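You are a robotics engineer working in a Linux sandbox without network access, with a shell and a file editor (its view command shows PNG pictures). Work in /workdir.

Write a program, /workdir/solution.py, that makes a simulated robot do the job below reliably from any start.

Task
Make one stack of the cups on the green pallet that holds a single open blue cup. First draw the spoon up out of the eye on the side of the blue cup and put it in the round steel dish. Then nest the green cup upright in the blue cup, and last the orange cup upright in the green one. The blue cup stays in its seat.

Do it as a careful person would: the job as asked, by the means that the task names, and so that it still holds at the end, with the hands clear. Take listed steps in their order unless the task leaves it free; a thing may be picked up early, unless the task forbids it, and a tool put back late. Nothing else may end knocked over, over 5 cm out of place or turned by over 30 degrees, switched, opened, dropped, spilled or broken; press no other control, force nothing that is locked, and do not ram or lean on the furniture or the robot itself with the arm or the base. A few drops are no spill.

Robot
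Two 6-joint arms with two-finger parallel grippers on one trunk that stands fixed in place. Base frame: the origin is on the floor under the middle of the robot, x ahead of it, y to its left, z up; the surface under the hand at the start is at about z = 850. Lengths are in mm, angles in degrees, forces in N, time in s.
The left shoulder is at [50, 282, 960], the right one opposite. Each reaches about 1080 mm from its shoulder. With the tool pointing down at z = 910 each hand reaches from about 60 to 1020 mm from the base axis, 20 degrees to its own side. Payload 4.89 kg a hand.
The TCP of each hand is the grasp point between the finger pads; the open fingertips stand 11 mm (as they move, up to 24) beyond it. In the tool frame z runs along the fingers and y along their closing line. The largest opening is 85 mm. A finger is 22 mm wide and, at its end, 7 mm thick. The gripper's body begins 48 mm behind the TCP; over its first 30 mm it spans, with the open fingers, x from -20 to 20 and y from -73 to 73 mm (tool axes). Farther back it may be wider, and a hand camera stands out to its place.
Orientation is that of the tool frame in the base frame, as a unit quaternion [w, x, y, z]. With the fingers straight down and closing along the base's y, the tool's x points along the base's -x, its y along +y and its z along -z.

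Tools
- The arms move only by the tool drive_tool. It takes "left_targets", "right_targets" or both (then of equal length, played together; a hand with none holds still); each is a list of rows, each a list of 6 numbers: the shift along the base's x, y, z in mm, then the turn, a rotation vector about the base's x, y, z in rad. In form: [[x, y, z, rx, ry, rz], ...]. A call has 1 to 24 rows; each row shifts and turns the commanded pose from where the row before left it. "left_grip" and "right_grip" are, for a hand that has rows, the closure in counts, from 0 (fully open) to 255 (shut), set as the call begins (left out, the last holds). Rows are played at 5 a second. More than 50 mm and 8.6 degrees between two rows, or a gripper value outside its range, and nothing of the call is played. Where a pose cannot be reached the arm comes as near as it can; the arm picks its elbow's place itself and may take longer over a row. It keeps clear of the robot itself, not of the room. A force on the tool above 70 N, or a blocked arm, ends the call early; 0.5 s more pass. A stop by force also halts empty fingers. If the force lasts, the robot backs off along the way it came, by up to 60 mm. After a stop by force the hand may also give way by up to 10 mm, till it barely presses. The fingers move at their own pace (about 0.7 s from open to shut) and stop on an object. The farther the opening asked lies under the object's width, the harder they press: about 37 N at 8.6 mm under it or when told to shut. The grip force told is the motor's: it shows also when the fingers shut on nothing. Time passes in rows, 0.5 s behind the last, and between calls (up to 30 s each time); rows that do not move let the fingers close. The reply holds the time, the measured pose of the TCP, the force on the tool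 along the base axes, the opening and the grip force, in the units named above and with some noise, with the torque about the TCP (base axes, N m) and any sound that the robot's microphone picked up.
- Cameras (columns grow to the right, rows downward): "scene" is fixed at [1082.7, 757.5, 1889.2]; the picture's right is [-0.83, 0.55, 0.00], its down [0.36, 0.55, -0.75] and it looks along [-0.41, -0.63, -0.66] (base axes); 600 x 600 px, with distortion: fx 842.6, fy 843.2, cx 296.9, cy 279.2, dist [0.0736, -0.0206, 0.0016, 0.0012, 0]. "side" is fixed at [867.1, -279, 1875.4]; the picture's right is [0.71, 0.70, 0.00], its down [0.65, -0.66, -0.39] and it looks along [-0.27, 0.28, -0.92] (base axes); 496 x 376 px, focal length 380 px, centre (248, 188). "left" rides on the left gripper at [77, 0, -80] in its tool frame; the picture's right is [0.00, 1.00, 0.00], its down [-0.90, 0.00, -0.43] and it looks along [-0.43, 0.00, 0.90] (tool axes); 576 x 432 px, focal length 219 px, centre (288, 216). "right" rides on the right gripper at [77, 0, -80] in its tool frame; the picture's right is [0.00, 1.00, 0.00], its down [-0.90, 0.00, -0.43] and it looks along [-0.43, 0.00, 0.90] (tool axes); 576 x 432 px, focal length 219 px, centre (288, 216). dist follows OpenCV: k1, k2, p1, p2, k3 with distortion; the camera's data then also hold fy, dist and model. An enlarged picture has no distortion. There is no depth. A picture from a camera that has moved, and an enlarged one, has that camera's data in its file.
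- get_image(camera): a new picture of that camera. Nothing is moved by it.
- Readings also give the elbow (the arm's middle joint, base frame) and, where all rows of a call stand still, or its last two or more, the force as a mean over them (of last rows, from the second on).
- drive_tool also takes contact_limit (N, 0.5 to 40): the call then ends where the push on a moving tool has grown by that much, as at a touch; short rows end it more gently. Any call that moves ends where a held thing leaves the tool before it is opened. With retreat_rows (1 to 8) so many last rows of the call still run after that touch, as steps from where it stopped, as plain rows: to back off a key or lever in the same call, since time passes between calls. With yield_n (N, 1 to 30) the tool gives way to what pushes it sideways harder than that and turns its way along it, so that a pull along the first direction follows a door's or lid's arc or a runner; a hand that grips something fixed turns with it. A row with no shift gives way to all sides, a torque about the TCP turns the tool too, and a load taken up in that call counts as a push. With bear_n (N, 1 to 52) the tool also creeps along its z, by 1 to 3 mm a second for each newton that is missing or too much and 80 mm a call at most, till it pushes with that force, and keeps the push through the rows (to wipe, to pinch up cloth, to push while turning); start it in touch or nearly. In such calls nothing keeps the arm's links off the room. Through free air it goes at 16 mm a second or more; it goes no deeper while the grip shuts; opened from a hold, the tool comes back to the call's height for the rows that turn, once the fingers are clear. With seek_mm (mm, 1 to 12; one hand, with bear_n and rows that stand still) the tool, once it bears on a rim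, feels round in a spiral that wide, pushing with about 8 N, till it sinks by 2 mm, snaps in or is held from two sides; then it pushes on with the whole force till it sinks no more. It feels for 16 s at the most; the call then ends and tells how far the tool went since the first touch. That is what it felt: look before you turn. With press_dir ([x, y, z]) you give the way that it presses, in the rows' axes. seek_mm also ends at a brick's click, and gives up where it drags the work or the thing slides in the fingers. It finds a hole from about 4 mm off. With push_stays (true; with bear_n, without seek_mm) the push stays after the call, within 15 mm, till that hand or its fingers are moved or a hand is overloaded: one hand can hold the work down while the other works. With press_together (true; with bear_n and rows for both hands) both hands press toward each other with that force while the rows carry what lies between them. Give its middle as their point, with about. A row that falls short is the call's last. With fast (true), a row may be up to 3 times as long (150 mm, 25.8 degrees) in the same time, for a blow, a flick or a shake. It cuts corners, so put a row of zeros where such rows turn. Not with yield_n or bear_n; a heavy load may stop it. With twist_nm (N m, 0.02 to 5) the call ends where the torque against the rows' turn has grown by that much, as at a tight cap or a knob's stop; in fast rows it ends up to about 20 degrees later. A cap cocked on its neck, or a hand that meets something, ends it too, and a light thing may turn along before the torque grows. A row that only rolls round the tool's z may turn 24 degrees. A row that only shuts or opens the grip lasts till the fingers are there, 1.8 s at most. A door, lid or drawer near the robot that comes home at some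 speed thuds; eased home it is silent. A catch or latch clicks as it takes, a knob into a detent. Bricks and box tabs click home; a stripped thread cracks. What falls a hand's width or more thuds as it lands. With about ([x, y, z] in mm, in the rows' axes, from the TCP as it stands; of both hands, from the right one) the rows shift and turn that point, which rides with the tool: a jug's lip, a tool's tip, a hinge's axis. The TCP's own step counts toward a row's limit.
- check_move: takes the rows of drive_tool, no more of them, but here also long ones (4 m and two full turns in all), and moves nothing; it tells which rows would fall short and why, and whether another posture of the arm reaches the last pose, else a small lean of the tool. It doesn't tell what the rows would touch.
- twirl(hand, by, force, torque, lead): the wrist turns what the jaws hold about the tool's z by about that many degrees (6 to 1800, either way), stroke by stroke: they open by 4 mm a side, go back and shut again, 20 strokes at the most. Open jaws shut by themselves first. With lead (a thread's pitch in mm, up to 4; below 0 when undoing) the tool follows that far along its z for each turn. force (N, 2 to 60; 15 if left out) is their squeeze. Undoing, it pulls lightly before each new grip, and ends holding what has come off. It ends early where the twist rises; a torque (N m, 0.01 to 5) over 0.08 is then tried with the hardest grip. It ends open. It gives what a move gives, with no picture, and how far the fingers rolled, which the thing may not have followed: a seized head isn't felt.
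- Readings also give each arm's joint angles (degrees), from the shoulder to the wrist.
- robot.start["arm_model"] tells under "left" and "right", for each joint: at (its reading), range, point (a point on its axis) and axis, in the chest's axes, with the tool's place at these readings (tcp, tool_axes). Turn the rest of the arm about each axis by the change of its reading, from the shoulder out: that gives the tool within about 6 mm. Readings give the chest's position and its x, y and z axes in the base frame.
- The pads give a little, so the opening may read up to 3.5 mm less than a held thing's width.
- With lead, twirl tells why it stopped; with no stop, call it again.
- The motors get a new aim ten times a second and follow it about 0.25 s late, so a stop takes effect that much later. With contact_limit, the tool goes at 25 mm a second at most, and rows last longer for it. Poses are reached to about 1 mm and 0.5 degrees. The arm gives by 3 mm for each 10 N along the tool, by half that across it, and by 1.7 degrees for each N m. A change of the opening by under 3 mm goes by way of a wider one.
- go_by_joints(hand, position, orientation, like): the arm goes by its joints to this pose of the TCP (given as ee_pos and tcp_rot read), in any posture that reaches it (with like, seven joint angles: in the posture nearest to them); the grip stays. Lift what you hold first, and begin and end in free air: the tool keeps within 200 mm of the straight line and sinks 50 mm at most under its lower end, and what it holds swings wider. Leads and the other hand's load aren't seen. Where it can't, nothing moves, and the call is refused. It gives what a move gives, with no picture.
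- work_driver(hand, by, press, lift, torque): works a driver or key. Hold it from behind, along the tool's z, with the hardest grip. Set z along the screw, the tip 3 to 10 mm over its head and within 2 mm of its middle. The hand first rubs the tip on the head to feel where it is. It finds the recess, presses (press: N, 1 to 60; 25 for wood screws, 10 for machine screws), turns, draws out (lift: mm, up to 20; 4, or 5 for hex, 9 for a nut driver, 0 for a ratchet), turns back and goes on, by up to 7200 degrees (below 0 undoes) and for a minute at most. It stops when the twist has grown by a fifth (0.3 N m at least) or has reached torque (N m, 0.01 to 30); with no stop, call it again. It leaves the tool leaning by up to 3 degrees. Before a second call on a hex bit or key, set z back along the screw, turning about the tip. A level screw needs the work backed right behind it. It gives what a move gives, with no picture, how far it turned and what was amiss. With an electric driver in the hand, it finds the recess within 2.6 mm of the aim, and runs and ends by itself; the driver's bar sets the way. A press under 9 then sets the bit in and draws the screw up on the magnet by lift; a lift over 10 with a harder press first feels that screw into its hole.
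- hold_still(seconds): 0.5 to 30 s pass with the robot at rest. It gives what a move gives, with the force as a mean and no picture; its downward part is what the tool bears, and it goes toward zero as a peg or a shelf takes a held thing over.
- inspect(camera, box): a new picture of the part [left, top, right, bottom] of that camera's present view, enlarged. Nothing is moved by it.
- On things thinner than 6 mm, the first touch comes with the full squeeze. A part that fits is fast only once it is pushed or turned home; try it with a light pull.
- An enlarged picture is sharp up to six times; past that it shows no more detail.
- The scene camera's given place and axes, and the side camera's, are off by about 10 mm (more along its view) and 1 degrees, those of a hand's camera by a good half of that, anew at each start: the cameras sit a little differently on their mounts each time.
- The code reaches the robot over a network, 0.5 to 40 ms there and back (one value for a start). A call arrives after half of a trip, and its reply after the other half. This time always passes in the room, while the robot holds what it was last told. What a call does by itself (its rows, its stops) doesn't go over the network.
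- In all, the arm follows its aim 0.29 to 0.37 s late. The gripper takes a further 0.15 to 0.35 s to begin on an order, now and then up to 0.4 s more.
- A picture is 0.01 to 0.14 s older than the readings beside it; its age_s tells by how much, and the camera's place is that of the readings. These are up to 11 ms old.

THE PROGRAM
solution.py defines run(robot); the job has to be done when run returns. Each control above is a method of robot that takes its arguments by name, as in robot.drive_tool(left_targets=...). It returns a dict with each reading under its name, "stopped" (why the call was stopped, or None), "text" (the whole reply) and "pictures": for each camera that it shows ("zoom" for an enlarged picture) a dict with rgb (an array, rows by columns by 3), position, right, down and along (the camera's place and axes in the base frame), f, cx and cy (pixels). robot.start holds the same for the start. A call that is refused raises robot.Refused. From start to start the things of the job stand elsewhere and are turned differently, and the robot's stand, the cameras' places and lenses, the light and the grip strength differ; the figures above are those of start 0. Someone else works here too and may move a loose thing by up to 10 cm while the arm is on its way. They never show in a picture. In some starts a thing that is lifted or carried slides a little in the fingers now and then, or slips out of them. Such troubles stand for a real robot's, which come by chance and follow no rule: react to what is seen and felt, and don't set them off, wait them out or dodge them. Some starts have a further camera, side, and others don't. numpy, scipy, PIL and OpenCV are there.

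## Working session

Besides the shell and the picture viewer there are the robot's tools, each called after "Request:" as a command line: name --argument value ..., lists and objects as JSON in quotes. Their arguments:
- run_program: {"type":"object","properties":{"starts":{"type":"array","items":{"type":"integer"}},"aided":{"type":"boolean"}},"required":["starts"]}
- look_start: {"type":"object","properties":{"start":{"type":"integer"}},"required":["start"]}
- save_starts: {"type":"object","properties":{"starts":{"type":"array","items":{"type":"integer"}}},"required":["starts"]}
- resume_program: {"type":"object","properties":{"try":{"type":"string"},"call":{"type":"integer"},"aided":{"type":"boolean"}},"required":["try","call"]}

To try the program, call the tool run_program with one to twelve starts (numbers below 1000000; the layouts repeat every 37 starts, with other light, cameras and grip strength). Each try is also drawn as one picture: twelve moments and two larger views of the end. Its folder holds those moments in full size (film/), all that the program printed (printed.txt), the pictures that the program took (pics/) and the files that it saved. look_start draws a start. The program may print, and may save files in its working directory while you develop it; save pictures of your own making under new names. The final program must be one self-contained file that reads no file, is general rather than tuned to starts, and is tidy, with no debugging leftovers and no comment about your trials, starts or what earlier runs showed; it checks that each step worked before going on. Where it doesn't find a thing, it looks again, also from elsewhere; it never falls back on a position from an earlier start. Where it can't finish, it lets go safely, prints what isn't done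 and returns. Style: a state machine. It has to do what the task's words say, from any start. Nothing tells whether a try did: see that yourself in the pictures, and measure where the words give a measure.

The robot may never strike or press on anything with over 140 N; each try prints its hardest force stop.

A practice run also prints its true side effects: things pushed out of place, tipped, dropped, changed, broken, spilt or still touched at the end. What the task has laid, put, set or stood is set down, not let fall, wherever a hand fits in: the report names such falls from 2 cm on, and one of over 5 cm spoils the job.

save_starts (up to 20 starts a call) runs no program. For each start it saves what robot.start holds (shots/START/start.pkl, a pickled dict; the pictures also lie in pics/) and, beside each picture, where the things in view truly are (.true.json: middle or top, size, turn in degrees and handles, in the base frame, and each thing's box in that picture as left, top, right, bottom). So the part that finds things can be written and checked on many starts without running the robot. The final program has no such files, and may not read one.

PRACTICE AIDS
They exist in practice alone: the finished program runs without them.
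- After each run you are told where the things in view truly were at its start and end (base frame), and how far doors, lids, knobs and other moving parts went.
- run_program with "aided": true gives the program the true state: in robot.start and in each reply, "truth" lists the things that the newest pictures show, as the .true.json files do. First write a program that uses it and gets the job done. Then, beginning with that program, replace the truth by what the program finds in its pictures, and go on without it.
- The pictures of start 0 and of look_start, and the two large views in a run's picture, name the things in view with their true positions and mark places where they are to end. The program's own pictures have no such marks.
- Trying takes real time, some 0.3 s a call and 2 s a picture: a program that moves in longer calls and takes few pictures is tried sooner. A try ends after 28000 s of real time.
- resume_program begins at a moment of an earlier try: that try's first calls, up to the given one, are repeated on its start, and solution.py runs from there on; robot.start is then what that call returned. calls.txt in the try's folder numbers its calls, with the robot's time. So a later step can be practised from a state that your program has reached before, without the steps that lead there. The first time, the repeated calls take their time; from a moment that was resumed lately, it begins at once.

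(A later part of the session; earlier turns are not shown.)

```bash
cd /workdir; sed -n 1,420p src/e_job.py
```

```text
# ---------------------------------------------------------------- grips

class HeldCup:
    """A cup in the hand: its rim and axis in the tool frame, and the opening that lets it go."""

    def __init__(self, pose, rim, axis, release):
        self.rim, self.axis, self.release = (rim - pose[0]) @ pose[1], axis @ pose[1], release
        self.spheres = [(*(self.rim - depth * self.axis), radius) for depth, radius in ((25, 48), (50, 38), (70, 32))]

    def cup(self, pose):
        return pose[0] + pose[1] @ self.rim, pose[1] @ self.axis

    def pose(self, bottom, side, lean=0.0):
        """The tool pose that has the cup's bottom here, with the hand on this side and the cup leaning toward it."""
        axis = skyward(side, 90 - lean)
        rotation = frame(axis, heading(side)) @ frame(self.axis, -WRIST_BEHIND_TCP * UP - self.rim).T
        return bottom + CUP_HEIGHT * axis - rotation @ self.rim, rotation


class HeldSpoon:
    """The spoon in the hand: points along it, the tool pose that lays it at the origin, and the releasing opening."""

    def __init__(self, pose, points, laying, release):
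        self.spheres = [(*((point - pose[0]) @ pose[1]), 12) for point in points]
        self.laying, self.release = laying, release

    def pose(self, floor, side):
        """The tool pose that lays the spoon's middle here, turned to this side."""
        return floor + turn(UP, side) @ self.laying[0], turn(UP, side) @ self.laying[1]


def pinch_pose(rim, axis, azimuth, camera_side):
    """One finger inside the cup and one outside, both along its wall."""
    outward = frame(axis, heading(azimuth))[:, 0]
    z = -(axis * cos(WALL_TAPER) + outward * sin(WALL_TAPER))
    return rim + 39.2 * outward + (PINCH_DEPTH - FINGERTIP) * z, frame(z, camera_side * np.cross(axis, outward))


def body_pose(rim, axis, depth, slant, roll):
    """The fingers across a lying cup, slanting from its axis, with the camera on the side of its mouth."""
    above = turn(axis, roll) @ frame(axis, UP)[:, 0]
    z = -(axis * cos(slant) + above * sin(slant))
    return rim - depth * axis - 6 * z, frame(z, axis)


def bowl_pose(widest, z, x):
    """The pads on the two edges of the spoon's bowl."""
    rotation = frame(z, x)
    return widest + rotation @ (3.0, 0.0, 14 - FINGERTIP), rotation


def fingertip_pose(point, azimuth, lean=0.0):
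    """The lowest part of the fingertips at a point, with the hand leaning toward this azimuth."""
    rotation = frame(-skyward(azimuth, 90 - lean), heading(azimuth))
    return point - rotation @ (FINGER_WIDTH / 2 * np.sign(lean), 0.0, FINGERTIP), rotation


# ---------------------------------------------------------------- the job

Plan = namedtuple("Plan", "cost arm poses opening choice")


class Job:
    """The state machine. Each state is the method of its name and returns the next state."""

    def __init__(self, robot):
        self.robot = robot
        self.arms = [Arm(robot, "left"), Arm(robot, "right")]
        self.arm = None
        self.held = None
        self.room = Room()
        self.places = {}
        self.refuted = []
        self.tried = []
        self.troubles = Counter()
        self.bare = np.zeros((0, 3))
        self.depth_range = None
        self.seat = None
        self.spoon = None
        self.spoon_last_at = None
        self.spoon_laid = False
        self.cup = None
        self.nested = 0

    def run(self):
        state = State.SURVEY
        for _ in range(MOST_STEPS):
            state = self.attempt(getattr(self, state.name.lower()))
            if state is State.DONE or max(self.troubles.values(), default=0) > MOST_REPEATS:
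                break
        self.attempt(self.unload)
        for arm in sorted(self.arms, key=lambda arm: arm is not self.arm):
            self.attempt(self.rest, arm)
        left = ["the spoon is not in the dish"] * (not self.spoon_laid)
        left += [f"the {colour} cup is not nested" for colour in STACK_ORDER[self.nested:]]
        print(f"Not done: {'; '.join(left)}." if left else "Done: the spoon is in the dish and the cups are stacked.")

    def attempt(self, step, *arguments):
        try:
            return step(*arguments)
        except (Trouble, self.robot.Refused) as trouble:
            print(f"{step.__name__}: {trouble}")
            self.troubles[str(trouble)] += 1
            return getattr(trouble, "then", State.RECOVER)

    def recover(self):
        if isinstance(self.held, HeldSpoon):
            self.spoon_last_at = self.arm.pose[0]
        self.unload()
        return State.SURVEY

    # ------------------------------------------------------------ shared steps

    @property
    def colour(self):
        """The colour of the cup whose turn it is."""
        return STACK_ORDER[self.nested]

    @property
    def top(self):
        """The middle of the stack's highest rim."""
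        return self.places["blue"]

    def note(self, name, point):
        """Remember where the top of a thing is."""
        self.places[name] = point
        height = point[2] - self.room.table + 28 * (name == "blue" and not self.spoon_laid)
        self.room.put(name, point, DISH_RADIUS + 2 if name == "dish" else EYE_REACH, height)

    def rest(self, arm):
        place = np.multiply(REST_PLACE, (1, arm.side, 1))
        if arm.name not in self.room.things:
            require(self.room.travel(arm, [(place, TOOL_DOWN)], WIDE_OPEN), f"the {arm.name} arm cannot get clear")
            self.room.put(arm.name, place, 100, 800)

    def use(self, arm, calibrate=True):
        """Work with this arm from now on, while the other one rests."""
        for other in self.arms:
            if other is not arm:
                self.rest(other)
        self.arm = arm
        self.room.remove(arm.name)
        if calibrate and not arm.calibrated:
            self.calibrate()

    def look(self, target, toward, distance, radius, roll=None):
        require(self.room.face(self.arm, target, toward, distance, roll), "there is no free place to look from")
        return self.arm.close_up(target, radius)

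    def calibrate(self):
        """Find how the hand's camera sits on its mount, from five views of the stack's rim."""
        inward, rim, sightings = bearing(self.arm.base - self.top), self.top, []
        for azimuth, elevation, distance, roll in CALIBRATION_VIEWS:
            picture = self.look(rim, skyward(inward + azimuth, elevation), distance, 85, roll)
            share, seen, _, pixels = find_mouth(picture, rim, 40, np.arange(-24, 25, 6))
            if share > 0.7:
                rim = seen
                sightings.append((picture, pixels))
        if not sightings and self.seat is None:
            self.refuted.append(("blue", self.places.pop("blue")))
        require(len(sightings) >= 4, "the rim of the stack is not seen from enough sides")
        mount, rim, error = fit_mount(sightings, rim)
        require(error < 0.25, "the views of the stack do not agree")
        self.arm.mount, self.arm.calibrated = mount, True
        if self.seat is None:
            self.seat = rim
            self.room.table = rim[2] - CUP_HEIGHT - SEAT_HEIGHT
            self.note("blue", rim)

    def plan(self, arm, poses, opening, ignore, cost, choice):
        """A way to do a step. It costs more with the other arm, or where a grasp has been tried before."""
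        cost += self.room.cost(arm, poses, opening, ignore) + 100 * (arm is not self.arm)
        if self.held is None:
            cost += 200 * sum(length(poses[1][0] - position) < 15 and turn_size(poses[1][1], rotation) < 12
                              for position, rotation in self.tried)
        return Plan(cost, arm, poses, opening, choice)

    def begin(self, plans, complaint, then=State.RECOVER):
        """Go to the first pose of the cheapest plan that the arm can carry out, and return that plan."""
        for plan in sorted((plan for plan in plans if np.isfinite(plan.cost)), key=lambda plan: plan.cost)[:30]:
            self.use(plan.arm)
            opening, load = (None, self.held.spheres) if self.held else (plan.opening, ())
            if self.room.travel(plan.arm, plan.poses, opening, load):
                self.tried += [] if self.held else [plan.poses[1]]
                return plan
        raise Trouble(complaint, then)

    def check_load(self):
        require(self.held is None or self.arm.gripping, "the load has slipped out of the fingers")

    def feel_toward(self, pose, force):
        """Move slowly until the pose is reached or something is touched. Returns the distance that is left."""
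        if self.arm.move(pose, 5, contact_limit=force) and self.arm.distance_to(pose) > 1.5:
            self.arm.move(pose, 5, contact_limit=force)
        self.check_load()
        return self.arm.distance_to(pose)

    def close_on(self, what, arrived, opening, widths, then):
        """Close the fingers if they have arrived. Back off unless they stop between these widths."""
        before = self.arm.opening
        if arrived:
            self.arm.grip(opening)
        if not self.arm.gripping or not widths[0] < self.arm.opening < widths[1]:
            self.let_go(before, 55)
            raise Trouble(f"the fingers did not close on {what}", then)

    def close_on_bowl(self, arrived):
        self.close_on("the spoon's bowl", arrived, BOWL_WIDTH - 4, (BOWL_WIDTH - 2.5, BOWL_WIDTH + 3), State.FIND_SPOON)

    def lift(self, held):
        """Lift what the fingers have gripped, and ease it away from what stands beside it."""
        self.held = held
        position, rotation = self.arm.pose
        sideways = np.vstack([np.zeros(3), 15 * heading(np.arange(0, 360, 30))])
        spheres = self.arm.spheres(position + sideways + 15 * UP, rotation[None], self.arm.opening, held.spheres)
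        room = np.minimum(self.room.clearance(spheres, ["table"]), 10) - 0.1 * length(sideways)
        self.arm.shift(sideways[room.argmax()] + 28 * UP, 7, rest=0)
        self.check_load()

    def let_go(self, opening, distance):
        self.held = None
        self.arm.grip(opening)
        self.arm.move(backed_off(self.arm.pose, distance), 10)

    def unload(self):
        """Lower what the hand may still hold until it rests, open the fingers and draw them back."""
        if self.held:
            if self.arm.gripping:
                self.arm.shift((self.room.table + 25 - self.arm.pose[0][2]) * UP, 5, contact_limit=4)
            self.let_go(self.held.release, 50)

    # ------------------------------------------------------------ looking over the table

    def survey(self):
        wanted = {"blue", "dish", *STACK_ORDER[self.nested:]}
        pictures = []
        for sweep in SWEEPS:
            for arm in sorted(self.arms, key=lambda arm: arm is not self.arm):
                self.use(arm, calibrate=False)
                for eye, target in np.multiply(sweep, (1, arm.side, 1)):
                    rotation = frame(target - eye, -UP) @ frame(line_of_sight(), np.eye(3)[0]).T
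                    if self.room.travel(arm, [(eye - rotation @ CAMERA_PLACE, rotation)], WIDE_OPEN):
                        pictures.append(arm.picture())
            self.map_room(pictures)
            if wanted <= set(self.places):
                break
        require("blue" in self.places, "no open blue cup is seen on a pallet")
        return State.CHECK_STACK if self.spoon_laid else State.FIND_SPOON

    def map_room(self, close):
        table = self.room.table
        pictures = close + [Picture(self.robot.get_image(camera=name)["pictures"][name])
                            for name in ("scene", "side") if name in self.robot.start["pictures"]]
        for name in ("blue",) * (self.seat is None) + ("dish",) + STACK_ORDER[self.nested:]:
            self.places.pop(name, None)
            self.room.remove(name)
            if name == "dish":
                spots = ring_spots(pictures, at_height(WORK_MIDDLE, table + DISH_HEIGHT), 640, DISH_RADIUS - 1)
            else:
                height = table + CUP_HEIGHT + SEAT_HEIGHT * (name == "blue")
                spots = [at_height(spot, height) for spot in cup_spots(pictures, name, table)]
            spots.sort(key=lambda spot: sum(name == wrong and length(spot - at) < 60 for wrong, at in self.refuted))
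            if spots:
                rims = [] if name == "dish" else ring_spots(close, spots[0], 100, MOUTH_RADIUS + 1)
                self.note(name, next((rim for rim in rims if length(rim - spots[0]) < 55), spots[0]))
        pallets = pallet_cells(pictures, table)
        self.room.put("pallets", pallets, 15, PALLET_HEIGHT)
        if self.seat is None and "blue" in self.places:
            far = max([self.top[0] + 150] + [cell[0] for cell in pallets if length(cell - self.top) < 260])
            self.depth_range = min(point[0] for point in self.places.values()), far
            self.room.put("rail", (far + 20 + FAR, 0, 0), FAR, 110)
            self.room.put("machines", (far + 90 + FAR, 0, 0), FAR, 600)
        self.bare = bare_cells(close or pictures, table)

    # ------------------------------------------------------------ the spoon

    def find_spoon(self):
        require("dish" in self.places, "the steel dish is not seen")
        between = (self.top + self.places["dish"]) / 2
        self.use(min(self.arms, key=lambda arm: length(arm.base - between) - 120 * arm.calibrated))
        if self.spoon_last_at is not None and self.spoon_in_dish():
            return State.CHECK_STACK
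        if self.spoon_in_eye():
            return State.DRAW_SPOON
        centre = at_height(self.top if self.spoon_last_at is None else self.spoon_last_at, self.room.table + 4)
        for shift in sorted(product((0, -220, 220, -440), (0, -220, 220), (0,)), key=length):
            place = centre + shift
            if place[0] < self.depth_range[1] and self.room.face(self.arm, place, UP, 360):
                score, middle, _ = find_lying_spoon(self.arm.picture(), place, 170)
                if score > 0.35 and middle[0] < self.depth_range[1] and self.room.face(self.arm, middle, UP, 230):
                    score, middle, azimuth = find_lying_spoon(self.arm.close_up(middle, 85), middle, 25)
                    if score > 0.5:
                        self.spoon_last_at = middle
                        self.spoon = at_height(middle, self.room.table), azimuth
                        return State.FETCH_SPOON
        raise Trouble("the spoon is not seen")

    def spoon_in_eye(self):
        picture = self.look(self.top, UP, 200, 85)
        share, rim, _, _ = find_mouth(picture, self.top, 40, (-4, 0, 4))
        require(share > 0.6, "the rim of the blue cup is not seen")
        self.note("blue", at_height(rim, self.top[2]))
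        azimuths = np.arange(0, 360, 1.5)
        places = self.top + BOWL_FROM_AXIS * heading(azimuths) + BOWL_ABOVE_RIM * UP
        best = np.argmax(eye_fit(picture, self.top, azimuths) + bowl_fit(picture, places, azimuths, 0.8))
        azimuth = azimuths[best]
        picture = self.look(places[best], skyward(azimuth, 35), 170, 50)
        shifts = np.mgrid[-7:7:0.4, -6:9:0.4].reshape(2, -1).T
        places = places[best] + shifts @ np.array([heading(azimuth + 90), UP])
        scores = bowl_fit(picture, places, azimuth, 0.5)
        self.spoon = places[scores.argmax()], azimuth
        return scores.max() > 0.35

    def spoon_in_dish(self):
        picture = self.measure_dish()
        floor = self.places["dish"] + (DISH_FLOOR + 4 - DISH_HEIGHT) * UP
        self.spoon_laid = find_lying_spoon(picture, floor, 52)[0] > 0.4
        return self.spoon_laid

    def measure_dish(self):
        picture = self.look(self.places["dish"], UP, 280, 130)
        centre = find_dish(picture, self.places["dish"], 50)
        if centre is None:
            self.refuted.append(("dish", self.places["dish"]))
        require(centre is not None, "the dish is not where it was")
        self.note("dish", centre)
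        return picture

    def draw_spoon(self):
        """Take the standing spoon by the edges of its bowl and draw it out along its handle."""
        widest, azimuth = self.spoon
        self.measure_dish()
        along = skyward(azimuth, 90 - HANDLE_SLOPE)
        plans = []
        for arm, slant in product(self.arms, (35, 25, 45, 15)):
            grasp = bowl_pose(widest, -skyward(azimuth, 90 - slant), heading(azimuth))
            poses = [backed_off(grasp, 45), grasp, (grasp[0] + 90 * along, grasp[1])]
            plans.append(self.plan(arm, poses, 44, ["blue"], 6 * abs(slant - 35), slant))
        _, arm, (_, grasp, drawn), _, slant = self.begin(plans, "no arm can take hold of the spoon")
        self.close_on_bowl(self.feel_toward(grasp, 5) < 4)
        laying = bowl_pose(np.array([34.0, 0.0, 18.0]), -skyward(0, 97 - slant), -heading(0))
        self.held = HeldSpoon(grasp, [widest - reach * along for reach in (25, 50, 80)], laying, 42)
        require(arm.move(drawn, 7) and arm.gripping, "the spoon did not come up out of the eye")
        return State.LAY_SPOON

    def fetch_spoon(self):
        """Pick the spoon up from the table by the edges of its bowl."""
        middle, azimuth = self.spoon
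        plans = []
        for arm, back, aside in product(self.arms, (0, 180), (0, 9, -9, 18, -18)):
            grasp = fingertip_pose(middle - SPOON_MIDDLE * heading(azimuth), azimuth + back + aside)
            laying = fingertip_pose(-SPOON_MIDDLE * heading(0) + 2 * UP, back + aside)
            plans.append(self.plan(arm, [raised(grasp, 55), grasp], 40, [], 6 * abs(aside), laying))
        _, arm, (_, grasp), _, laying = self.begin([plan for plan in plans if plan.cost < 350],
                                                   "the hand has no room at the spoon's bowl", State.DRAG_SPOON)
        on_table = self.feel_toward(raised(grasp, -6), 4) < 9
        arm.shift(2 * UP, 5)
        self.close_on_bowl(on_table)
        points = middle + np.outer((-48, -20, 10), heading(azimuth)) + 8 * UP
        self.lift(HeldSpoon(grasp, points, laying, 42))
        return State.LAY_SPOON

    def drag_spoon(self):
        """Press the shut fingers on the lying spoon's handle and slide it to where there is more room."""
        middle, azimuth = self.spoon
        plans = []
        for shift in 70 * heading(azimuth + np.array([0, 25, -25, 180, 155, -155])):
            bowl = middle - SPOON_MIDDLE * heading(azimuth) + shift
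            crowding = max(90 - self.room.clearance(np.append(bowl, 0)[None], ["table"]), 0)
            cost = 4 * crowding + length(flat(bowl - WORK_MIDDLE))
            for arm, side, lean in product(self.arms, range(0, 360, 30), (0, 25)):
                press = fingertip_pose(middle - 25 * heading(azimuth), side, lean)
                poses = [backed_off(press, 55), press, (press[0] + shift, press[1])]
                plans.append(self.plan(arm, poses, 0, [], cost, shift))
        _, arm, (_, press, _), _, shift = self.begin(plans, "no arm can reach the spoon where it lies")
        if self.feel_toward(backed_off(press, -6), 4) < 16:
            arm.shift(shift, 5, bear_n=6, press_dir=[0, 0, -1])
        arm.move(backed_off(arm.pose, 55), 10)
        return State.FIND_SPOON

    def lay_spoon(self):
        arm, blocked = self.arm, []
        for _ in range(6):
            dish, plans = self.places["dish"], []
            for side in range(0, 360, 15):
                pose = self.held.pose(dish + (DISH_FLOOR - DISH_HEIGHT) * UP, side)
                cost = 0.3 * turn_size(pose[1], arm.pose[1]) + sum(300 * max(cos(side - at), 0) for at in blocked)
                plans.append(self.plan(arm, [raised(pose, 90), pose, backed_off(pose, 60)], 45, ["dish"], cost, side))
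            _, _, (above, pose, _), _, side = self.begin(plans, "the hand has no room at the dish")
            centre = find_dish(arm.close_up(dish, 190), dish, 115)
            if centre is not None and length(centre - dish) > 5:
                self.note("dish", centre)
            elif self.feel_toward(raised(pose, -3), 5) < 22:
                self.spoon_last_at = dish
                self.let_go(self.held.release, 60)
                require(self.spoon_in_dish(), "the spoon is not seen in the dish")
                return State.CHECK_STACK
            else:
                blocked.append(side)
                arm.move(above, 10)
        raise Trouble("the spoon cannot be lowered into the dish")

    # ------------------------------------------------------------ the cups

    def check_stack(self):
        """Count the nested cups by the height of the stack's rim. A cup that sticks askew is taken again."""
        self.use(min(self.arms, key=lambda arm: (not arm.calibrated, arm is not self.arm)))
        inward = bearing(self.arm.base - self.top)
        for toward in (skyward(inward, 68), skyward(inward + 70, 60), skyward(inward - 70, 60)):
            picture = self.look(self.top + 12 * UP, toward, 210, 100)
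            guess = at_height(self.top, self.seat[2])
            share, rim, axis, _ = find_mouth(picture, guess, 50, range(-6, 100, 6), hinges=np.eye(3)[:2])
            if share > 0.7:
                break
        require(share > 0.7, "the top of the stack is not seen")
        count = int(np.clip(round((rim[2] - self.seat[2]) / NEST_PITCH), 0, len(STACK_ORDER)))
        seated = abs(rim[2] - self.seat[2] - count * NEST_PITCH) < 6 and angle_between(axis, UP) < 6
        if not seated or count > self.nested + 1:
            require(rim[2] > self.top[2] + PINCH_DEPTH and self.nested < len(STACK_ORDER), "the stack stands askew")
            self.cup = rim, axis
```

```bash
cd /workdir; sed -n 420,600p src/e_job.py; cat src/z_dev.py; cat lg.py
```

```text
            self.cup = rim, axis
            return State.PINCH_CUP
        self.nested = count
        self.note("blue", at_height(rim, self.seat[2] + count * NEST_PITCH))
        for colour in STACK_ORDER[:count]:
            self.room.remove(colour)
        return State.DONE if count == len(STACK_ORDER) else State.FIND_CUP

    def find_cup(self):
        """Measure the next cup's place and axis by its colour, from two sides."""
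        colour, table = self.colour, self.room.table
        require(colour in self.places, f"the {colour} cup is not seen")
        place = self.places[colour]
        self.use(min(self.arms, key=lambda arm: self.carry_cost(arm, place) - 40 * (arm is self.arm)))
        middle = at_height(place, table + 38)
        inward = bearing(self.arm.base - middle)
        spread = np.interp(length(flat(self.arm.base - middle)), (400, 750), (100, 45))
        pictures, misses = [], 0
        for toward in skyward(inward + spread * np.array([1, -1, 1.6, -1.6, 0, 2.2, -2.2]), 45):
            new = all(angle_between(toward, picture.position - middle) > 40 for picture in pictures)
            if new and self.room.face(self.arm, middle + 15 * UP, toward, 280, within=17):
                spots = [spot for spot in cup_spots([self.arm.picture()], colour, table, 0.06)
                         if length(spot - middle) < 170]
                misses += not spots
                if spots:
                    middle = spots[0]
                    pictures.append(self.arm.close_up(middle + 10 * UP, 105))
            if len(pictures) == 2 or misses == 3:
                break
        if not pictures:
            self.refuted.append((colour, place))
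        require(len(pictures) == 2, f"the {colour} cup is not seen from two sides")
        overlap, rim, axis = fit_cup(pictures, colour, middle)
        tilt = angle_between(axis, UP)
        standing = tilt < (16 if abs(rim[2] - table - CUP_HEIGHT) < 6 else 8)
        above_table = (rim - BAND_MIDDLE * axis)[2] > table + 20
        require(above_table and overlap > (0.4 if standing else 0.55), f"the {colour} cup's outline is not clear")
        self.cup = rim, UP if standing else axis
        self.note(colour, rim if tilt < 30 else at_height(rim - 40 * axis, max(rim[2] + 42, rim[2] - 95 * axis[2])))
        return State.PINCH_CUP if tilt < 30 else State.RAISE_CUP

    def carry_cost(self, arm, rim):
        """Roughly how hard it is for an arm to take a cup from here to the stack."""
        pinch = pinch_pose(rim, UP, bearing(arm.base - rim), 1)
        take = arm.strain(*raised(pinch, 50))
        path = self.nest_path(HeldCup(pinch, rim, UP, 20), bearing(arm.base - self.top), 16)
        return min(take, 2000) + min(arm.strain(*stacked(path)).max(), 1000) + length(arm.base - rim) / 20

    def pinch_cup(self):
        """Take the standing cup by its wall, away from its eye."""
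        arm, colour = self.arm, self.colour
        rim, axis = self.cup
        moved = f"the {colour} cup is not as it was seen"
        picture = self.look(rim, axis, 200, 90)
        share, rim, _, _ = find_mouth(picture, rim, 25, (-5, 0, 5), axis)
        require(share > 0.6, moved, State.FIND_CUP)
        azimuths = np.arange(0, 360, 2.0)
        eye = azimuths[eye_fit(picture, rim, azimuths).argmax()]
        plans = []
        for azimuth, camera_side in product(eye + np.arange(55, 306, 10), (1, -1)):
            pinch = pinch_pose(rim, axis, azimuth, camera_side)
            cost = angle_between(heading(azimuth), flat(arm.base - self.top)) / 5
            plans.append(self.plan(arm, [backed_off(pinch, 70), pinch], 26, [colour], cost, (azimuth, camera_side)))
        plan = self.begin(plans, f"the hand cannot pinch the {colour} cup")
        for distance in (42, 0):
            share, seen, _, _ = find_mouth(arm.close_up(rim, 75), rim, 15, (-4, 0, 4), axis)
            if share < 0.45 or length(seen - rim) > 5:
                arm.move(backed_off(arm.pose, 30), 15)
                raise Trouble(moved, State.FIND_CUP)
            pinch = pinch_pose(seen, axis, *plan.choice)
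            short = self.feel_toward(backed_off(pinch, distance), 4)
        self.close_on(f"the wall of the {colour} cup", short < 8, 0, (2, 9), State.FIND_CUP)
        self.room.remove(colour)
        self.lift(HeldCup(pinch, seen, axis, 20))
        return State.NEST_CUP

    def raise_cup(self):
        """Take the lying cup round its body."""
        colour, (rim, axis) = self.colour, self.cup
        plans = []
        for arm, depth, slant, roll in product(self.arms, (58, 68), (67, 75), (0, 15, -15, 30, -30)):
            grasp = body_pose(rim, axis, depth, slant, roll)
            cost = (depth - 58) + 3 * (slant - 67) + abs(roll)
            plans.append(self.plan(arm, [backed_off(grasp, 70), grasp], WIDE_OPEN, [colour], cost, None))
        _, arm, (_, grasp), _, _ = self.begin(plans, f"no arm can take hold of the lying {colour} cup")
        middle = rim - BAND_MIDDLE * axis
        overlap = Silhouette(arm.close_up(middle, 85), colour, middle).overlap(rim, axis)
        require(overlap > 0.3, f"the {colour} cup is not as it was seen", State.FIND_CUP)
        self.close_on(f"the body of the {colour} cup", self.feel_toward(grasp, 4) < 10, 52, (56, 76), State.FIND_CUP)
        self.room.remove(colour)
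        self.lift(HeldCup(arm.pose, rim, axis, WIDE_OPEN))
        return State.SET_CUP_DOWN

    def set_cup_down(self):
        """Stand the held cup on a free part of the table, well away from the table's edge."""
        arm, held, near = self.arm, self.held, self.depth_range[0]
        spots = self.bare[(self.bare[:, 0] > near + 30) & (self.bare[:, 0] < self.top[0] - 60)]
        gaps = self.room.clearance(np.column_stack([spots, np.full(len(spots), EYE_REACH)])[:, None], ["table"])
        costs = (3 * np.maximum(90 - gaps, 0) + 0.3 * length(flat(spots - arm.pose[0])) + 0.4 * np.abs(spots[:, 1])
                 + np.maximum(near + 120 - spots[:, 0], 0))
        best = [index for index in np.argsort(costs) if gaps[index] > 20][:20]
        plans = []
        for index, side, lean in product(best, range(0, 360, 15), (0, -6, -12)):
            pose = held.pose(at_height(spots[index], self.room.table), side, lean)
            cost = costs[index] + 0.3 * turn_size(pose[1], arm.pose[1]) - 5 * lean
            plans.append(self.plan(arm, [raised(pose, 35), pose, backed_off(pose, 70)], held.release, [], cost, None))
        plan = self.begin(plans, "there is no free place to set the cup down")
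        self.feel_toward(raised(plan.poses[1], -12), 3)
        rim = held.cup(arm.pose)[0]
        self.let_go(held.release, 70)
        self.note(self.colour, rim)
        return State.FIND_CUP

    def nest_path(self, held, side, lean):
        """Tool poses that take a held cup from over the stack down to where the fingers near the stack's rim."""
        fingers = (held.rim - FINGERTIP * UP) @ held.axis
        deepest = CUP_HEIGHT - max(NEST_PITCH - 1, fingers + 2)
        return [held.pose(self.top - depth * UP, side, lean * np.clip((32 - depth) / 44, 0, 1))
                for depth in np.linspace(-14 - 28 * sin(lean), deepest, 18)]

    def nest_cup(self):
        arm = self.arm
        inward = bearing(arm.base - self.top)
        for _ in range(6):
            plans = [self.plan(arm, self.nest_path(self.held, inward + aside, lean), self.held.release, ["blue"],
                               abs(aside) / 4 + lean, (inward + aside, lean))
                     for aside, lean in product((0, 25, -25, 50, -50, 80, -80), (0, 8, 16))]
            plan = self.begin(plans, "the hand cannot bring the cup into the stack", State.SET_CUP_DOWN)
            if self.measure_hold() > 5:
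                continue
            poses = self.nest_path(self.held, *plan.choice)
            if arm.follow(poses[:10], contact_limit=4, rest=0):
                arm.follow(poses[10:], contact_limit=4)
            self.check_load()
            if arm.distance_to(poses[-1]) < 17:
                self.let_go(self.held.release, 45)
                self.room.put("blue", self.top, EYE_REACH, self.top[2] + NEST_PITCH - self.room.table)
                return State.CHECK_STACK
            arm.follow([pose for pose in poses[:0:-1] if pose[0][2] > arm.pose[0][2]] + poses[:1])
        raise Trouble("the cup does not go down into the stack", State.SET_CUP_DOWN)

    def measure_hold(self):
        """See how the cup sits in the fingers. Returns how far its rim or bottom has shifted."""
        rim, axis = self.held.cup(self.arm.pose)
        picture = self.arm.close_up(rim, 70)
        closing = self.arm.pose[1][:, 1]
        fits = [find_mouth(picture, rim, 16, (-15, -10, -5, 0, 5), turn(closing, tilt) @ axis, closing)
                for tilt in (0, 10, -10)]
        share, seen, seen_axis, _ = max(fits, key=lambda fit: fit[0])
        if share < 0.45:
            return 0.0
        self.held = HeldCup(self.arm.pose, seen, seen_axis, self.held.release)
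        return max(length(seen - rim), length(seen - rim - CUP_HEIGHT * (seen_axis - axis)))


def run(robot):
    Job(robot).run()


# ======== development logging (not part of the final program)
import pickle as _pk, builtins as _bi, traceback as _tb, time as _tm, copy as _cp
_D = dict(log=[], f=None, t=0, robot=None, n=0)
def _w(*a):
    _D['f'].write(f"[{_D['t']:.1f}] " + ' '.join(str(x) for x in a) + '\n'); _D['f'].flush()
def print(*a):
    _w('PRINT', *a); _bi.print(*a)
def _fmt(x):
    if isinstance(x, Picture): return f'pic{getattr(x, "idx", "?")}'
    if isinstance(x, np.ndarray): return str(np.round(x, 2 if np.abs(x).max(initial=0) < 30 else 1).tolist()) if x.size < 8 else f'arr{x.shape}max{x.max():.2f}'
    if isinstance(x, (list, tuple)): return '(' + ','.join(_fmt(y) for y in x[:8]) + ')'
    if isinstance(x, (float, np.floating)): return f'{x:.2f}'
    return str(x)[:40]
def _trace(owner, name, skip=0):
    f = owner[name] if isinstance(owner, dict) else getattr(owner, name)
    def g(*a, **k):
        r = f(*a, **k); _w('  ', name, _fmt(a[skip:skip + 2]), '->', _fmt(r)); return r
    if isinstance(owner, dict): owner[name] = g
    else: setattr(owner, name, g)
for _n in 'find_mouth fit_mount fit_cup find_dish find_lying_spoon bowl_fit eye_fit cup_spots ring_spots'.split(): _trace(globals(), _n)
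for _n in 'measure_hold note'.split(): _trace(Job, _n, 1)
_ov = Silhouette.overlap
def _overlap(s, *a):
    r = _ov(s, *a)
    if _D.get('state') == 'raise_cup': _w('   overlap', round(r, 2))
    return r
Silhouette.overlap = _overlap
_pi = Picture.__init__
def _pinit(s, data, *a):
    _pi(s, data, *a); s.idx = data.get('idx')
    if s.idx is not None: _D['log'][s.idx]['mount'] = a[0] if a else np.zeros(6)
Picture.__init__ = _pinit
_fo = Arm.follow
_re = Arm.reaches
def _reaches(s, poses):
    r = _re(s, poses)
    if not r: _w('    REJECT', s.name, np.round(poses[-1][0]).tolist(), _D['text'][:200])
    return r
Arm.reaches = _reaches
def _follow(s, poses, *a, **k):
    r = _fo(s, poses, *a, **k); y = s.reply; P = [p[0] for p in poses]
    _w('    go', s.name, np.round(P[-1]).tolist(), 'n', len(P), 'err', np.round(s.pose[0] - P[-1], 1).tolist(), 'post', np.round(s.posture(*s.pose)[1:4]).tolist(), 'w', s.opening, y[s.name + '_grasp_force'], (y['stopped'] or '')[:90], 'THUD' * ('thud' in y['text']))
    return r
Arm.follow = _follow
def _state(name):
    f = getattr(Job, name)
    def g(s):
        _w('STATE', name); _D['state'] = name
        _D['snaps'].append(_cp.deepcopy(dict(t=_D['t'], state=name, things=s.room.things, table=s.room.table, arm=s.arm and s.arm.name, held=s.held and (type(s.held).__name__, s.held.__dict__),
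            arms=[dict(mount=a.mount, calibrated=a.calibrated, reply={k: v for k, v in a.reply.items() if k.startswith(a.name)}) for a in s.arms],
            job={k: v for k, v in s.__dict__.items() if k not in ('robot', 'arms', 'arm', 'held', 'room')})))
        return f(s)
    g.__name__ = name; setattr(Job, name, g)
for _s in list(State)[:-1]: _state(_s.name.lower())
_be = Job.begin
def _begin(s, plans, *a):
    p = _be(s, plans, *a); _w('    plan', round(float(p.cost)), 'of', sum(np.isfinite(q.cost) for q in plans), 'open', p.opening, _fmt(p.choice) if not isinstance(p.choice, tuple) or np.ndim(p.choice[0]) == 0 else ''); return p
Job.begin = _begin
class _Proxy:
    def __init__(s, r): s._r = r; s.start = r.start; s.Refused = r.Refused
    def __getattr__(s, n):
        f = getattr(s._r, n)
        def g(**k):
            y = f(**k); _D['n'] += 1; _D['text'] = y['text']
            if 'time' in y: _D['t'] = y['time']
            for c, p in y.get('pictures', {}).items():
                d = dict(p); d['png'] = cv2.imencode('.png', d.pop('rgb'))[1]; p['idx'] = len(_D['log'])
                _D['log'].append(dict(pic=d, tag=f"{_D.get('state')} {_D['t']:.0f}", arm=k.get('camera'), truth=y.get('truth'), call=_D['n']))
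                if y.get('truth') and c == 'zoom':
                    _w('      truth', p['idx'], [(t['name'][:3], t['centre'], t['yaw'], t['tilt']) for t in y['truth'] if t['name'] in ('cup', 'coffee spoon', 'steel parts dish')])
            return y
        return g
def _harness(job): job.run()
def run(robot):
    _D.update(log=[], snaps=[], f=open('dbg.txt', 'w'), t=0, n=0)
    try: _harness(Job(_Proxy(robot)))
    except Exception: _w(_tb.format_exc()); raise
    finally: _pk.dump(dict(log=_D['log'], snaps=_D['snaps'], start={k: v for k, v in robot.start.items() if k != 'pictures'}), open('log.pkl', 'wb')); _D['f'].close()
import sys,re
# usage: lg.py run t0 t1 [keep-regex]
run,t0,t1=sys.argv[1],float(sys.argv[2]),float(sys.argv[3])
last={}
for l in open(f'runs/{run}/dbg.txt'):
    m=re.match(r'\[([\d.]+)\]',l)
    if m and not t0<=float(m[1])<=t1: continue
    if len(sys.argv)>4 and not re.search(sys.argv[4],l): continue
    if len(sys.argv)<=4 and re.search(r'ring_spots|note \(',l): continue
    if 'truth' in l:
        items=re.findall(r"\('\w+', [^)]*\)",l); new=[i for i in items if i not in last]; last=set(items)|set(last)
        if not new: continue
        l=l[:l.index('[(')]+' '.join(new)
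    l=re.sub(r',arr\(\d+, 2\)max[\d.]+','',l); l=re.sub(r'\.0(?=[],)])','',l); l=re.sub(r' +',' ',l).replace(', ',',')
    l=re.sub(r'stopped in row (\d+) \(\w+ hand\): ',r'STOP\1 ',l).replace('the force on the tool changed by as much as was asked; the','touch')
    print(l.rstrip()[:190])
```

```bash
cd /workdir; cat src/b_picture.py src/c_see.py
```

```text
# ---------------------------------------------------------------- pictures

class Picture:
    """A camera picture with its projection. The mount is the camera's offset from its given place."""

    def __init__(self, data, mount=np.zeros(6)):
        self.rgb = np.ascontiguousarray(data["rgb"])
        self.size = np.array(self.rgb.shape[1::-1])
        self.given_position = np.array(data["position"], float)
        self.given_axes = frame(np.array(data["along"], float), np.array(data["right"], float))
        self.focal = np.array([data["f"], data.get("fy", data["f"])], float)
        self.middle = np.array([data["cx"], data["cy"]], float) - 0.5
        self.radial = np.array(data.get("dist", (0.0, 0.0)), float)[:2]
        self.set_mount(mount)

    def set_mount(self, mount):
        self.position = self.given_position + self.given_axes @ mount[:3]
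        self.axes = self.given_axes @ Rotation.from_rotvec(np.radians(mount[3:])).as_matrix()

    def distortion(self, xy):
        square = np.minimum(dot(xy, xy), 1.0)[..., None]
        return 1.0 + self.radial[0] * square + self.radial[1] * square ** 2

    def project(self, points):
        local = (points - self.position) @ self.axes
        xy = local[..., :2] / np.maximum(local[..., 2:], 1.0)
        return self.middle + self.focal * xy * self.distortion(xy)

    def on_plane(self, pixels, point, normal=UP):
        """Where the rays through these pixels meet a plane."""
        xy = seen = (pixels - self.middle) / self.focal
        for _ in range(3):
            xy = seen / self.distortion(xy)
        rays = np.concatenate([xy, np.ones_like(xy[..., :1])], axis=-1) @ self.axes.T
        return self.position + rays * ((point - self.position) @ normal / (rays @ normal))[..., None]

    def shows(self, points):
        pixels = self.project(points)
        return np.all((pixels >= 0) & (pixels <= self.size - 1), axis=-1)

    def pixels_per_mm(self, point):
        return self.focal[0] / max((point - self.position) @ self.axes[:, 2], 1.0)

    def sample(self, image, grid):
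        """The image's values at a two-dimensional array of points in the room."""
        pixels = np.clip(self.project(grid), -9, 9999).astype(np.float32)
        return cv2.remap(image, pixels, None, cv2.INTER_LINEAR, borderMode=cv2.BORDER_REPLICATE)


# ---------------------------------------------------------------- colours

def colour_mask(picture, colour):
    """The pixels of a colour, after the picture has been balanced on its bright grey parts."""
    rgb = cv2.blur(picture.rgb.astype(np.float32), (2, 2), anchor=(0, 0)) / 255
    some = rgb[::4, ::4].reshape(-1, 3)
    grey = some[np.argsort(some.min(axis=1))[int(0.7 * len(some)):]]
    tint = np.median(grey / np.maximum(grey.mean(axis=1, keepdims=True), 0.01), axis=0)
    hue, saturation, value = cv2.split(cv2.cvtColor(rgb / np.clip(tint, 0.8, 1.2), cv2.COLOR_RGB2HSV))
    low, high, least = COLOURS[colour]
    mask = ((hue > low) & (hue < high) & (saturation > least) & (value > 0.08)).astype(np.uint8)
    return cv2.morphologyEx(mask, cv2.MORPH_OPEN, np.ones((3, 3), np.uint8))


def work_area(height, step):
    x, y = np.meshgrid(np.arange(140.0, 1120, step), np.arange(-640.0, 640, step))
    return np.dstack([x, y, np.full(x.shape, height)])


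def coverage(picture, colour, grid, blur):
    """For each grid point the share of its surroundings that has this colour in the picture."""
    mask = colour_mask(picture, colour).astype(np.float32)
    return gaussian_filter(picture.sample(mask, grid) * picture.shows(grid), blur / length(grid[0, 1] - grid[0, 0]))


def peaks(score, grid, least, apart=90):
    """The separate high places of a score map, highest first."""
    score, found = score.copy(), []
    while score.max() > least and len(found) < 3:
        found.append(grid[np.unravel_index(score.argmax(), score.shape)])
        score[length(grid - found[-1]) < apart] = 0
    return found


def cup_spots(pictures, colour, table, least=0.3):
    """Where the coloured part of a cup may be, whether it stands or lies."""
    grid = work_area(table + (70 if colour == "blue" else 38), 5)
    votes = sum(np.minimum(coverage(picture, colour, grid, 20), 0.5) for picture in pictures)
    if colour == "blue":
        votes *= sum(coverage(picture, "lime", grid, 50) for picture in pictures) > 0.2
    return peaks(gaussian_filter(votes, 2), grid, least)


def pallet_cells(pictures, table):
    """Points that cover the pallets."""
    grid = work_area(table + 25, 5)
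    seen = sum(picture.shows(grid) for picture in pictures)
    votes = sum(coverage(picture, "lime", grid, 12) > 0.2 for picture in pictures)
    return grid[::4, ::4][((votes > 0.55 * seen) & (seen > 1))[::4, ::4]]


# ---------------------------------------------------------------- outlines

def log_image(picture, blur):
    return cv2.GaussianBlur(np.log(picture.rgb.astype(np.float32) + 25), (0, 0), max(blur, 0.5))


def edge_field(image, faint):
    """Each pixel's edge as a complex number with twice the angle of its normal, of size up to 1."""
    rows, columns = np.gradient(image, axis=(0, 1))
    slope = columns + 1j * rows
    return np.mean(slope ** 2, axis=2) / (np.mean(np.abs(slope) ** 2, axis=2) + faint ** 2)


def outline_fit(picture, curves, blur):
    """How well curves in the room, each a row of points, lie on the picture's edges: 1 at best."""
    blur *= picture.pixels_per_mm(curves[0, 0])
    edges = edge_field(log_image(picture, blur), 0.025 / blur)
    middles = (curves[:, 1:] + curves[:, :-1]) / 2
    found = picture.sample(np.dstack([edges.real, edges.imag]), middles) @ (1, 1j) * picture.shows(middles)
    along = np.diff(picture.project(curves) @ (1, 1j), axis=1)
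    return -np.mean(np.real(found * np.exp(-2j * np.angle(along))), axis=1)


class Patch:
    """The edges of a picture, laid out on a plane."""

    def __init__(self, picture, centre, half, step, axes=np.eye(3), faint=0.02):
        line = np.arange(-round(half / step), round(half / step) + 1) * step
        self.grid = centre + line[None, :, None] * axes[:, 0] + line[:, None, None] * axes[:, 1]
        self.step = step
        image = picture.sample(log_image(picture, 0.5 * step * picture.pixels_per_mm(centre)), self.grid)
        edges = edge_field(cv2.GaussianBlur(image, (0, 0), 0.7), faint)
        self.edges = (edges * picture.shows(self.grid)).astype(np.complex64)

    def match(self, *curves):
        """How well curves, each a row of complex points in mm, fit when shifted to each grid point: 1 at best."""
        points = np.concatenate([(curve[1:] + curve[:-1]) / 2 for curve in curves]) / self.step
        along = np.concatenate([np.diff(curve) for curve in curves])
        half = int(np.abs(points).max()) + 2
        kernel = np.zeros((2 * half + 1, 2 * half + 1), np.complex64)
        cells = np.round(points.imag).astype(int) + half, np.round(points.real).astype(int) + half
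        np.add.at(kernel, cells, -along ** 2 / np.abs(along) / np.abs(along).sum())
        return sum(cv2.filter2D(part(self.edges).copy(), -1, part(kernel).copy(), borderType=cv2.BORDER_CONSTANT)
                   for part in (np.real, np.imag))

    def best(self, score, within):
        """The highest score not farther than this from the patch's middle, and its place."""
        middle = len(score) // 2
        score[length(self.grid - self.grid[middle, middle]) > within] = -1
        index = np.unravel_index(score.argmax(), score.shape)
        return score[index], self.grid[index]


def ring(radius):
    return radius * np.exp(1j * np.linspace(0, 2 * np.pi, 241))


def ring_spots(pictures, centre, half, radius):
    """Where a level ring at the centre's height shows in several pictures whose places are only roughly known."""
    score = 0
    for picture in pictures:
        patch = Patch(picture, centre, half, radius / 18, faint=0.05)
        score = score + cv2.dilate(np.maximum(patch.match(ring(radius)), 0) ** 2, np.ones((5, 5)))
    return peaks(gaussian_filter(score, 1.5), patch.grid, 0.3)


def bare_cells(pictures, table):
    """Points around which the table looks empty."""
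    votes, seen = 0, 0
    for picture in pictures:
        patch = Patch(picture, at_height(WORK_MIDDLE, table), 480, 4.0, faint=0.05)
        shown = picture.shows(patch.grid)
        votes = votes + shown * (cv2.blur(np.abs(patch.edges), (21, 21)) < 0.03)
        seen = seen + shown
    return patch.grid[::10, ::10][(votes > 0.45 * seen)[::10, ::10]]


def find_dish(picture, guess, within):
    """The middle of the dish's rim, or None."""
    patch = Patch(picture, guess, DISH_RADIUS + within + 5, 1.5, faint=0.03)
    score, centre = patch.best(patch.match(ring(DISH_RADIUS), ring(DISH_RADIUS - 3)), within)
    return centre if score > 0.4 else None


def mouth_edge(picture, rim, axis, width):
    """Pixels on the edge where the dark inside of a cup ends at its bright rim."""
    radii = MOUTH_RADIUS + np.arange(-width - 1, width + 1, 0.1)
    spokes = circle(np.zeros(3), axis, 1.0, 90)
    grid = rim + spokes[:, None] * radii[:, None]
    image = np.log(picture.rgb.astype(np.float32).mean(axis=2) + 10)
    strip = gaussian_filter1d(picture.sample(image, grid), 0.7, axis=0, mode="wrap")
    rise = gaussian_filter1d(strip, 3.5, axis=1, order=1)[:, 10:-10] * 10
    strong = np.maximum(0.4 * rise.max(axis=1, keepdims=True), 0.03)
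    crest = (rise[:, 1:-1] > strong) & (rise[:, 1:-1] >= rise[:, :-2]) & (rise[:, 1:-1] >= rise[:, 2:])
    index = np.arange(len(grid)), crest.argmax(axis=1) + 11
    bright = strip[index] > np.median(strip[index]) - 0.7
    return picture.project(grid[index][crest.any(axis=1) & bright & picture.shows(grid[index])])


def mouth_misfit(picture, pixels, rim, axis=UP):
    return length(picture.on_plane(pixels, rim, axis) - rim) - MOUTH_RADIUS


def fit_mouth(picture, rim, axis, hinges):
    """Refine a cup's pose on its mouth, letting it tilt about these hinges.

    Returns the share of the mouth that fits, the rim, the axis and the pixels.
    """
    sideways = np.cross(np.reshape(hinges, (-1, 3)), axis) / 57.3

    def misfit(x):
        return np.append(mouth_misfit(picture, pixels, rim + x[:3], unit(axis + x[3:] @ sideways)), x / 30)

    for width in (4.0, 2.5, 2.0):
        pixels = mouth_edge(picture, rim, axis, width)
        if len(pixels) < 20:
            return 0.0, rim, axis, pixels
        x = least_squares(misfit, np.zeros(3 + len(sideways)), loss="cauchy", f_scale=0.3).x
        rim, axis = rim + x[:3], unit(axis + x[3:] @ sideways)
    good = np.abs(mouth_misfit(picture, pixels, rim, axis)) < 0.7
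    return good.sum() / 90, rim, axis, pixels[good]


def find_mouth(picture, guess, within, depths=(0,), axis=UP, hinges=()):
    """Search for an open cup near a guess, at several depths along its axis, and fit it."""
    patches = [Patch(picture, guess + depth * axis, RIM_RADIUS + within + 5, 1.0, plane_axes(axis)) for depth in depths]
    tries = [patch.best(patch.match(ring(MOUTH_RADIUS), ring(RIM_RADIUS)), within) for patch in patches]
    tries.sort(key=lambda found: -found[0])
    return max((fit_mouth(picture, rim, axis, hinges) for _, rim in tries[:3]), key=lambda fit: fit[0])


def fit_mount(sightings, rim):
    """The camera's mount and the rim's middle that explain one standing cup in several pictures."""

    def misfit(x):
        errors = []
        for picture, pixels in sightings:
            picture.set_mount(x[:6])
            errors.append(mouth_misfit(picture, pixels, x[6:9]) - x[9])
        return np.concatenate(errors + [x[:3] / 20, x[3:6] / 2, x[9:] * 2])

    result = least_squares(misfit, np.r_[np.zeros(6), rim, 0], loss="soft_l1", f_scale=0.3)
    return result.x[:6], result.x[6:9], np.median(np.abs(misfit(result.x)))


def polyline(corners, spacing=1.0):
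    corners = np.array(corners)
    reach = np.append(0, np.cumsum(np.abs(np.diff(corners))))
    return np.interp(np.arange(0, reach[-1], spacing), reach, corners)


def mirrored(half):
    """A curve that is even about the real axis, from its one half."""
    return polyline(list(half) + list(np.conj(half))[::-1])


def eye_fit(picture, rim, azimuths):
    """How well the top of a cup's eye, with its slot, fits at these azimuths."""
    outward, sideways = heading(azimuths)[:, None], heading(azimuths + 90)[:, None]
    return np.mean([outline_fit(picture, rim - EYE_DEPTH * UP + curve.real[:, None] * outward
                                + curve.imag[:, None] * sideways, 0.6)
                    for curve in (mirrored(EYE_OUTLINE), mirrored(SLOT_OUTLINE))], axis=0)


def bowl_fit(picture, widest, azimuths, blur):
    """How well the bowl of the standing spoon fits, given the middle of its widest part and where it faces."""
    curve = mirrored(BOWL_OUTLINE)
    sideways = heading(azimuths + 90)[..., None, :]
    return outline_fit(picture, widest[:, None] + curve.real[:, None] * UP + curve.imag[:, None] * sideways, blur)


def find_lying_spoon(picture, centre, within):
    """The score, the middle and the heading (toward the bowl) of the best fit of a spoon on a level surface."""
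    bowl = mirrored(BOWL_OUTLINE) - SPOON_MIDDLE
    handle = mirrored(NECK_AND_HANDLE) - SPOON_MIDDLE

    def search(patch, angles, within):
        spins = np.exp(1j * np.radians(angles))
        scores = (np.minimum(patch.match(bowl * spin), patch.match(handle * spin)) for spin in spins)
        fits = [(*patch.best(score, within), angle) for score, angle in zip(scores, angles)]
        return max(fits, key=lambda fit: fit[0])

    _, middle, angle = search(Patch(picture, centre, within + 60, 1.6, faint=0.04), np.arange(0, 360, 4), within)
    return search(Patch(picture, middle, 70, 0.8, faint=0.03), angle + np.arange(-4, 5), 6)


class Silhouette:
    """One colour in a scaled cutting of a picture, around a place where a cup may be."""

    def __init__(self, picture, colour, place):
        self.picture = picture
        self.scale = 0.6 / picture.pixels_per_mm(place)
        self.corner = picture.project(place) - 80 / self.scale
        mask = cv2.blur(colour_mask(picture, colour) * 255, (int(1 / self.scale) | 1,) * 2)
        mask = cv2.warpAffine(mask, self.scale * np.column_stack([np.eye(2), -self.corner]), (160, 160))
        self.mask = cv2.morphologyEx(mask, cv2.MORPH_CLOSE, np.ones((7, 7)))

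    def overlap(self, rim, axis):
        """How well the coloured part of a cup in this pose would cover the colour: 1 at best."""
        spokes = circle(np.zeros(3), axis, 1.0, 16)
        depths = np.array([0, BAND_DEPTH, BAND_DEPTH, CUP_HEIGHT])[:, None, None]
        radii = np.array([RIM_RADIUS, BAND_RADIUS + 2, BAND_RADIUS, BOTTOM_RADIUS])[:, None, None]
        rings = (self.picture.project(rim - depths * axis + radii * spokes) - self.corner) * self.scale
        rings = np.clip(rings * 16, -2e4, 2e4).astype(np.int32)
        shape = np.zeros_like(self.mask)
        cv2.fillConvexPoly(shape, cv2.convexHull(rings[2:].reshape(-1, 2)), 255, cv2.LINE_AA, 4)
        depth = (rim - self.picture.position) @ axis
        if not BAND_DEPTH < depth < CUP_HEIGHT:
            cover = rings[:2] if depth <= BAND_DEPTH else rings[3]
            cv2.fillConvexPoly(shape, cv2.convexHull(cover.reshape(-1, 2)), 0, cv2.LINE_AA, 4)
        return cv2.sumElems(cv2.min(shape, self.mask))[0] / (cv2.sumElems(cv2.max(shape, self.mask))[0] + 1)


def fit_cup(pictures, colour, guess):
    """The overlap, rim and axis of the cup that explains its colour in pictures from several sides."""
    silhouettes = [Silhouette(picture, colour, guess) for picture in pictures]

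    def cup(x, start):
        axis = unit(start + plane_axes(start)[:, :2] @ x[3:] / 57.3)
        return x[:3] + BAND_MIDDLE * axis, axis

    def misfit(x, start):
        return 1 - np.mean([silhouette.overlap(*cup(x, start)) for silhouette in silhouettes])

    def improve(x, start, size, rounds):
        simplex = x + size * np.vstack([np.zeros(5), np.diag([1, 1, 0.6, 1.5, 1.5])])
        result = minimize(misfit, x, (start,), "Nelder-Mead", options={"initial_simplex": simplex, "maxfev": rounds})
        return result.fun, result.x, start

    middle = np.append(guess, (0, 0))
    starts = [UP, -UP] + list(heading(np.arange(0, 360, 45)) + np.tan(np.radians(WALL_TAPER)) * UP)
    fits = sorted((improve(middle, unit(start), 12, 90) for start in starts), key=lambda fit: fit[0])
    error, x, start = min((improve(x, start, 5, 250) for _, x, start in fits[:3]), key=lambda fit: fit[0])
    return (1 - error, *cup(x, start))
```

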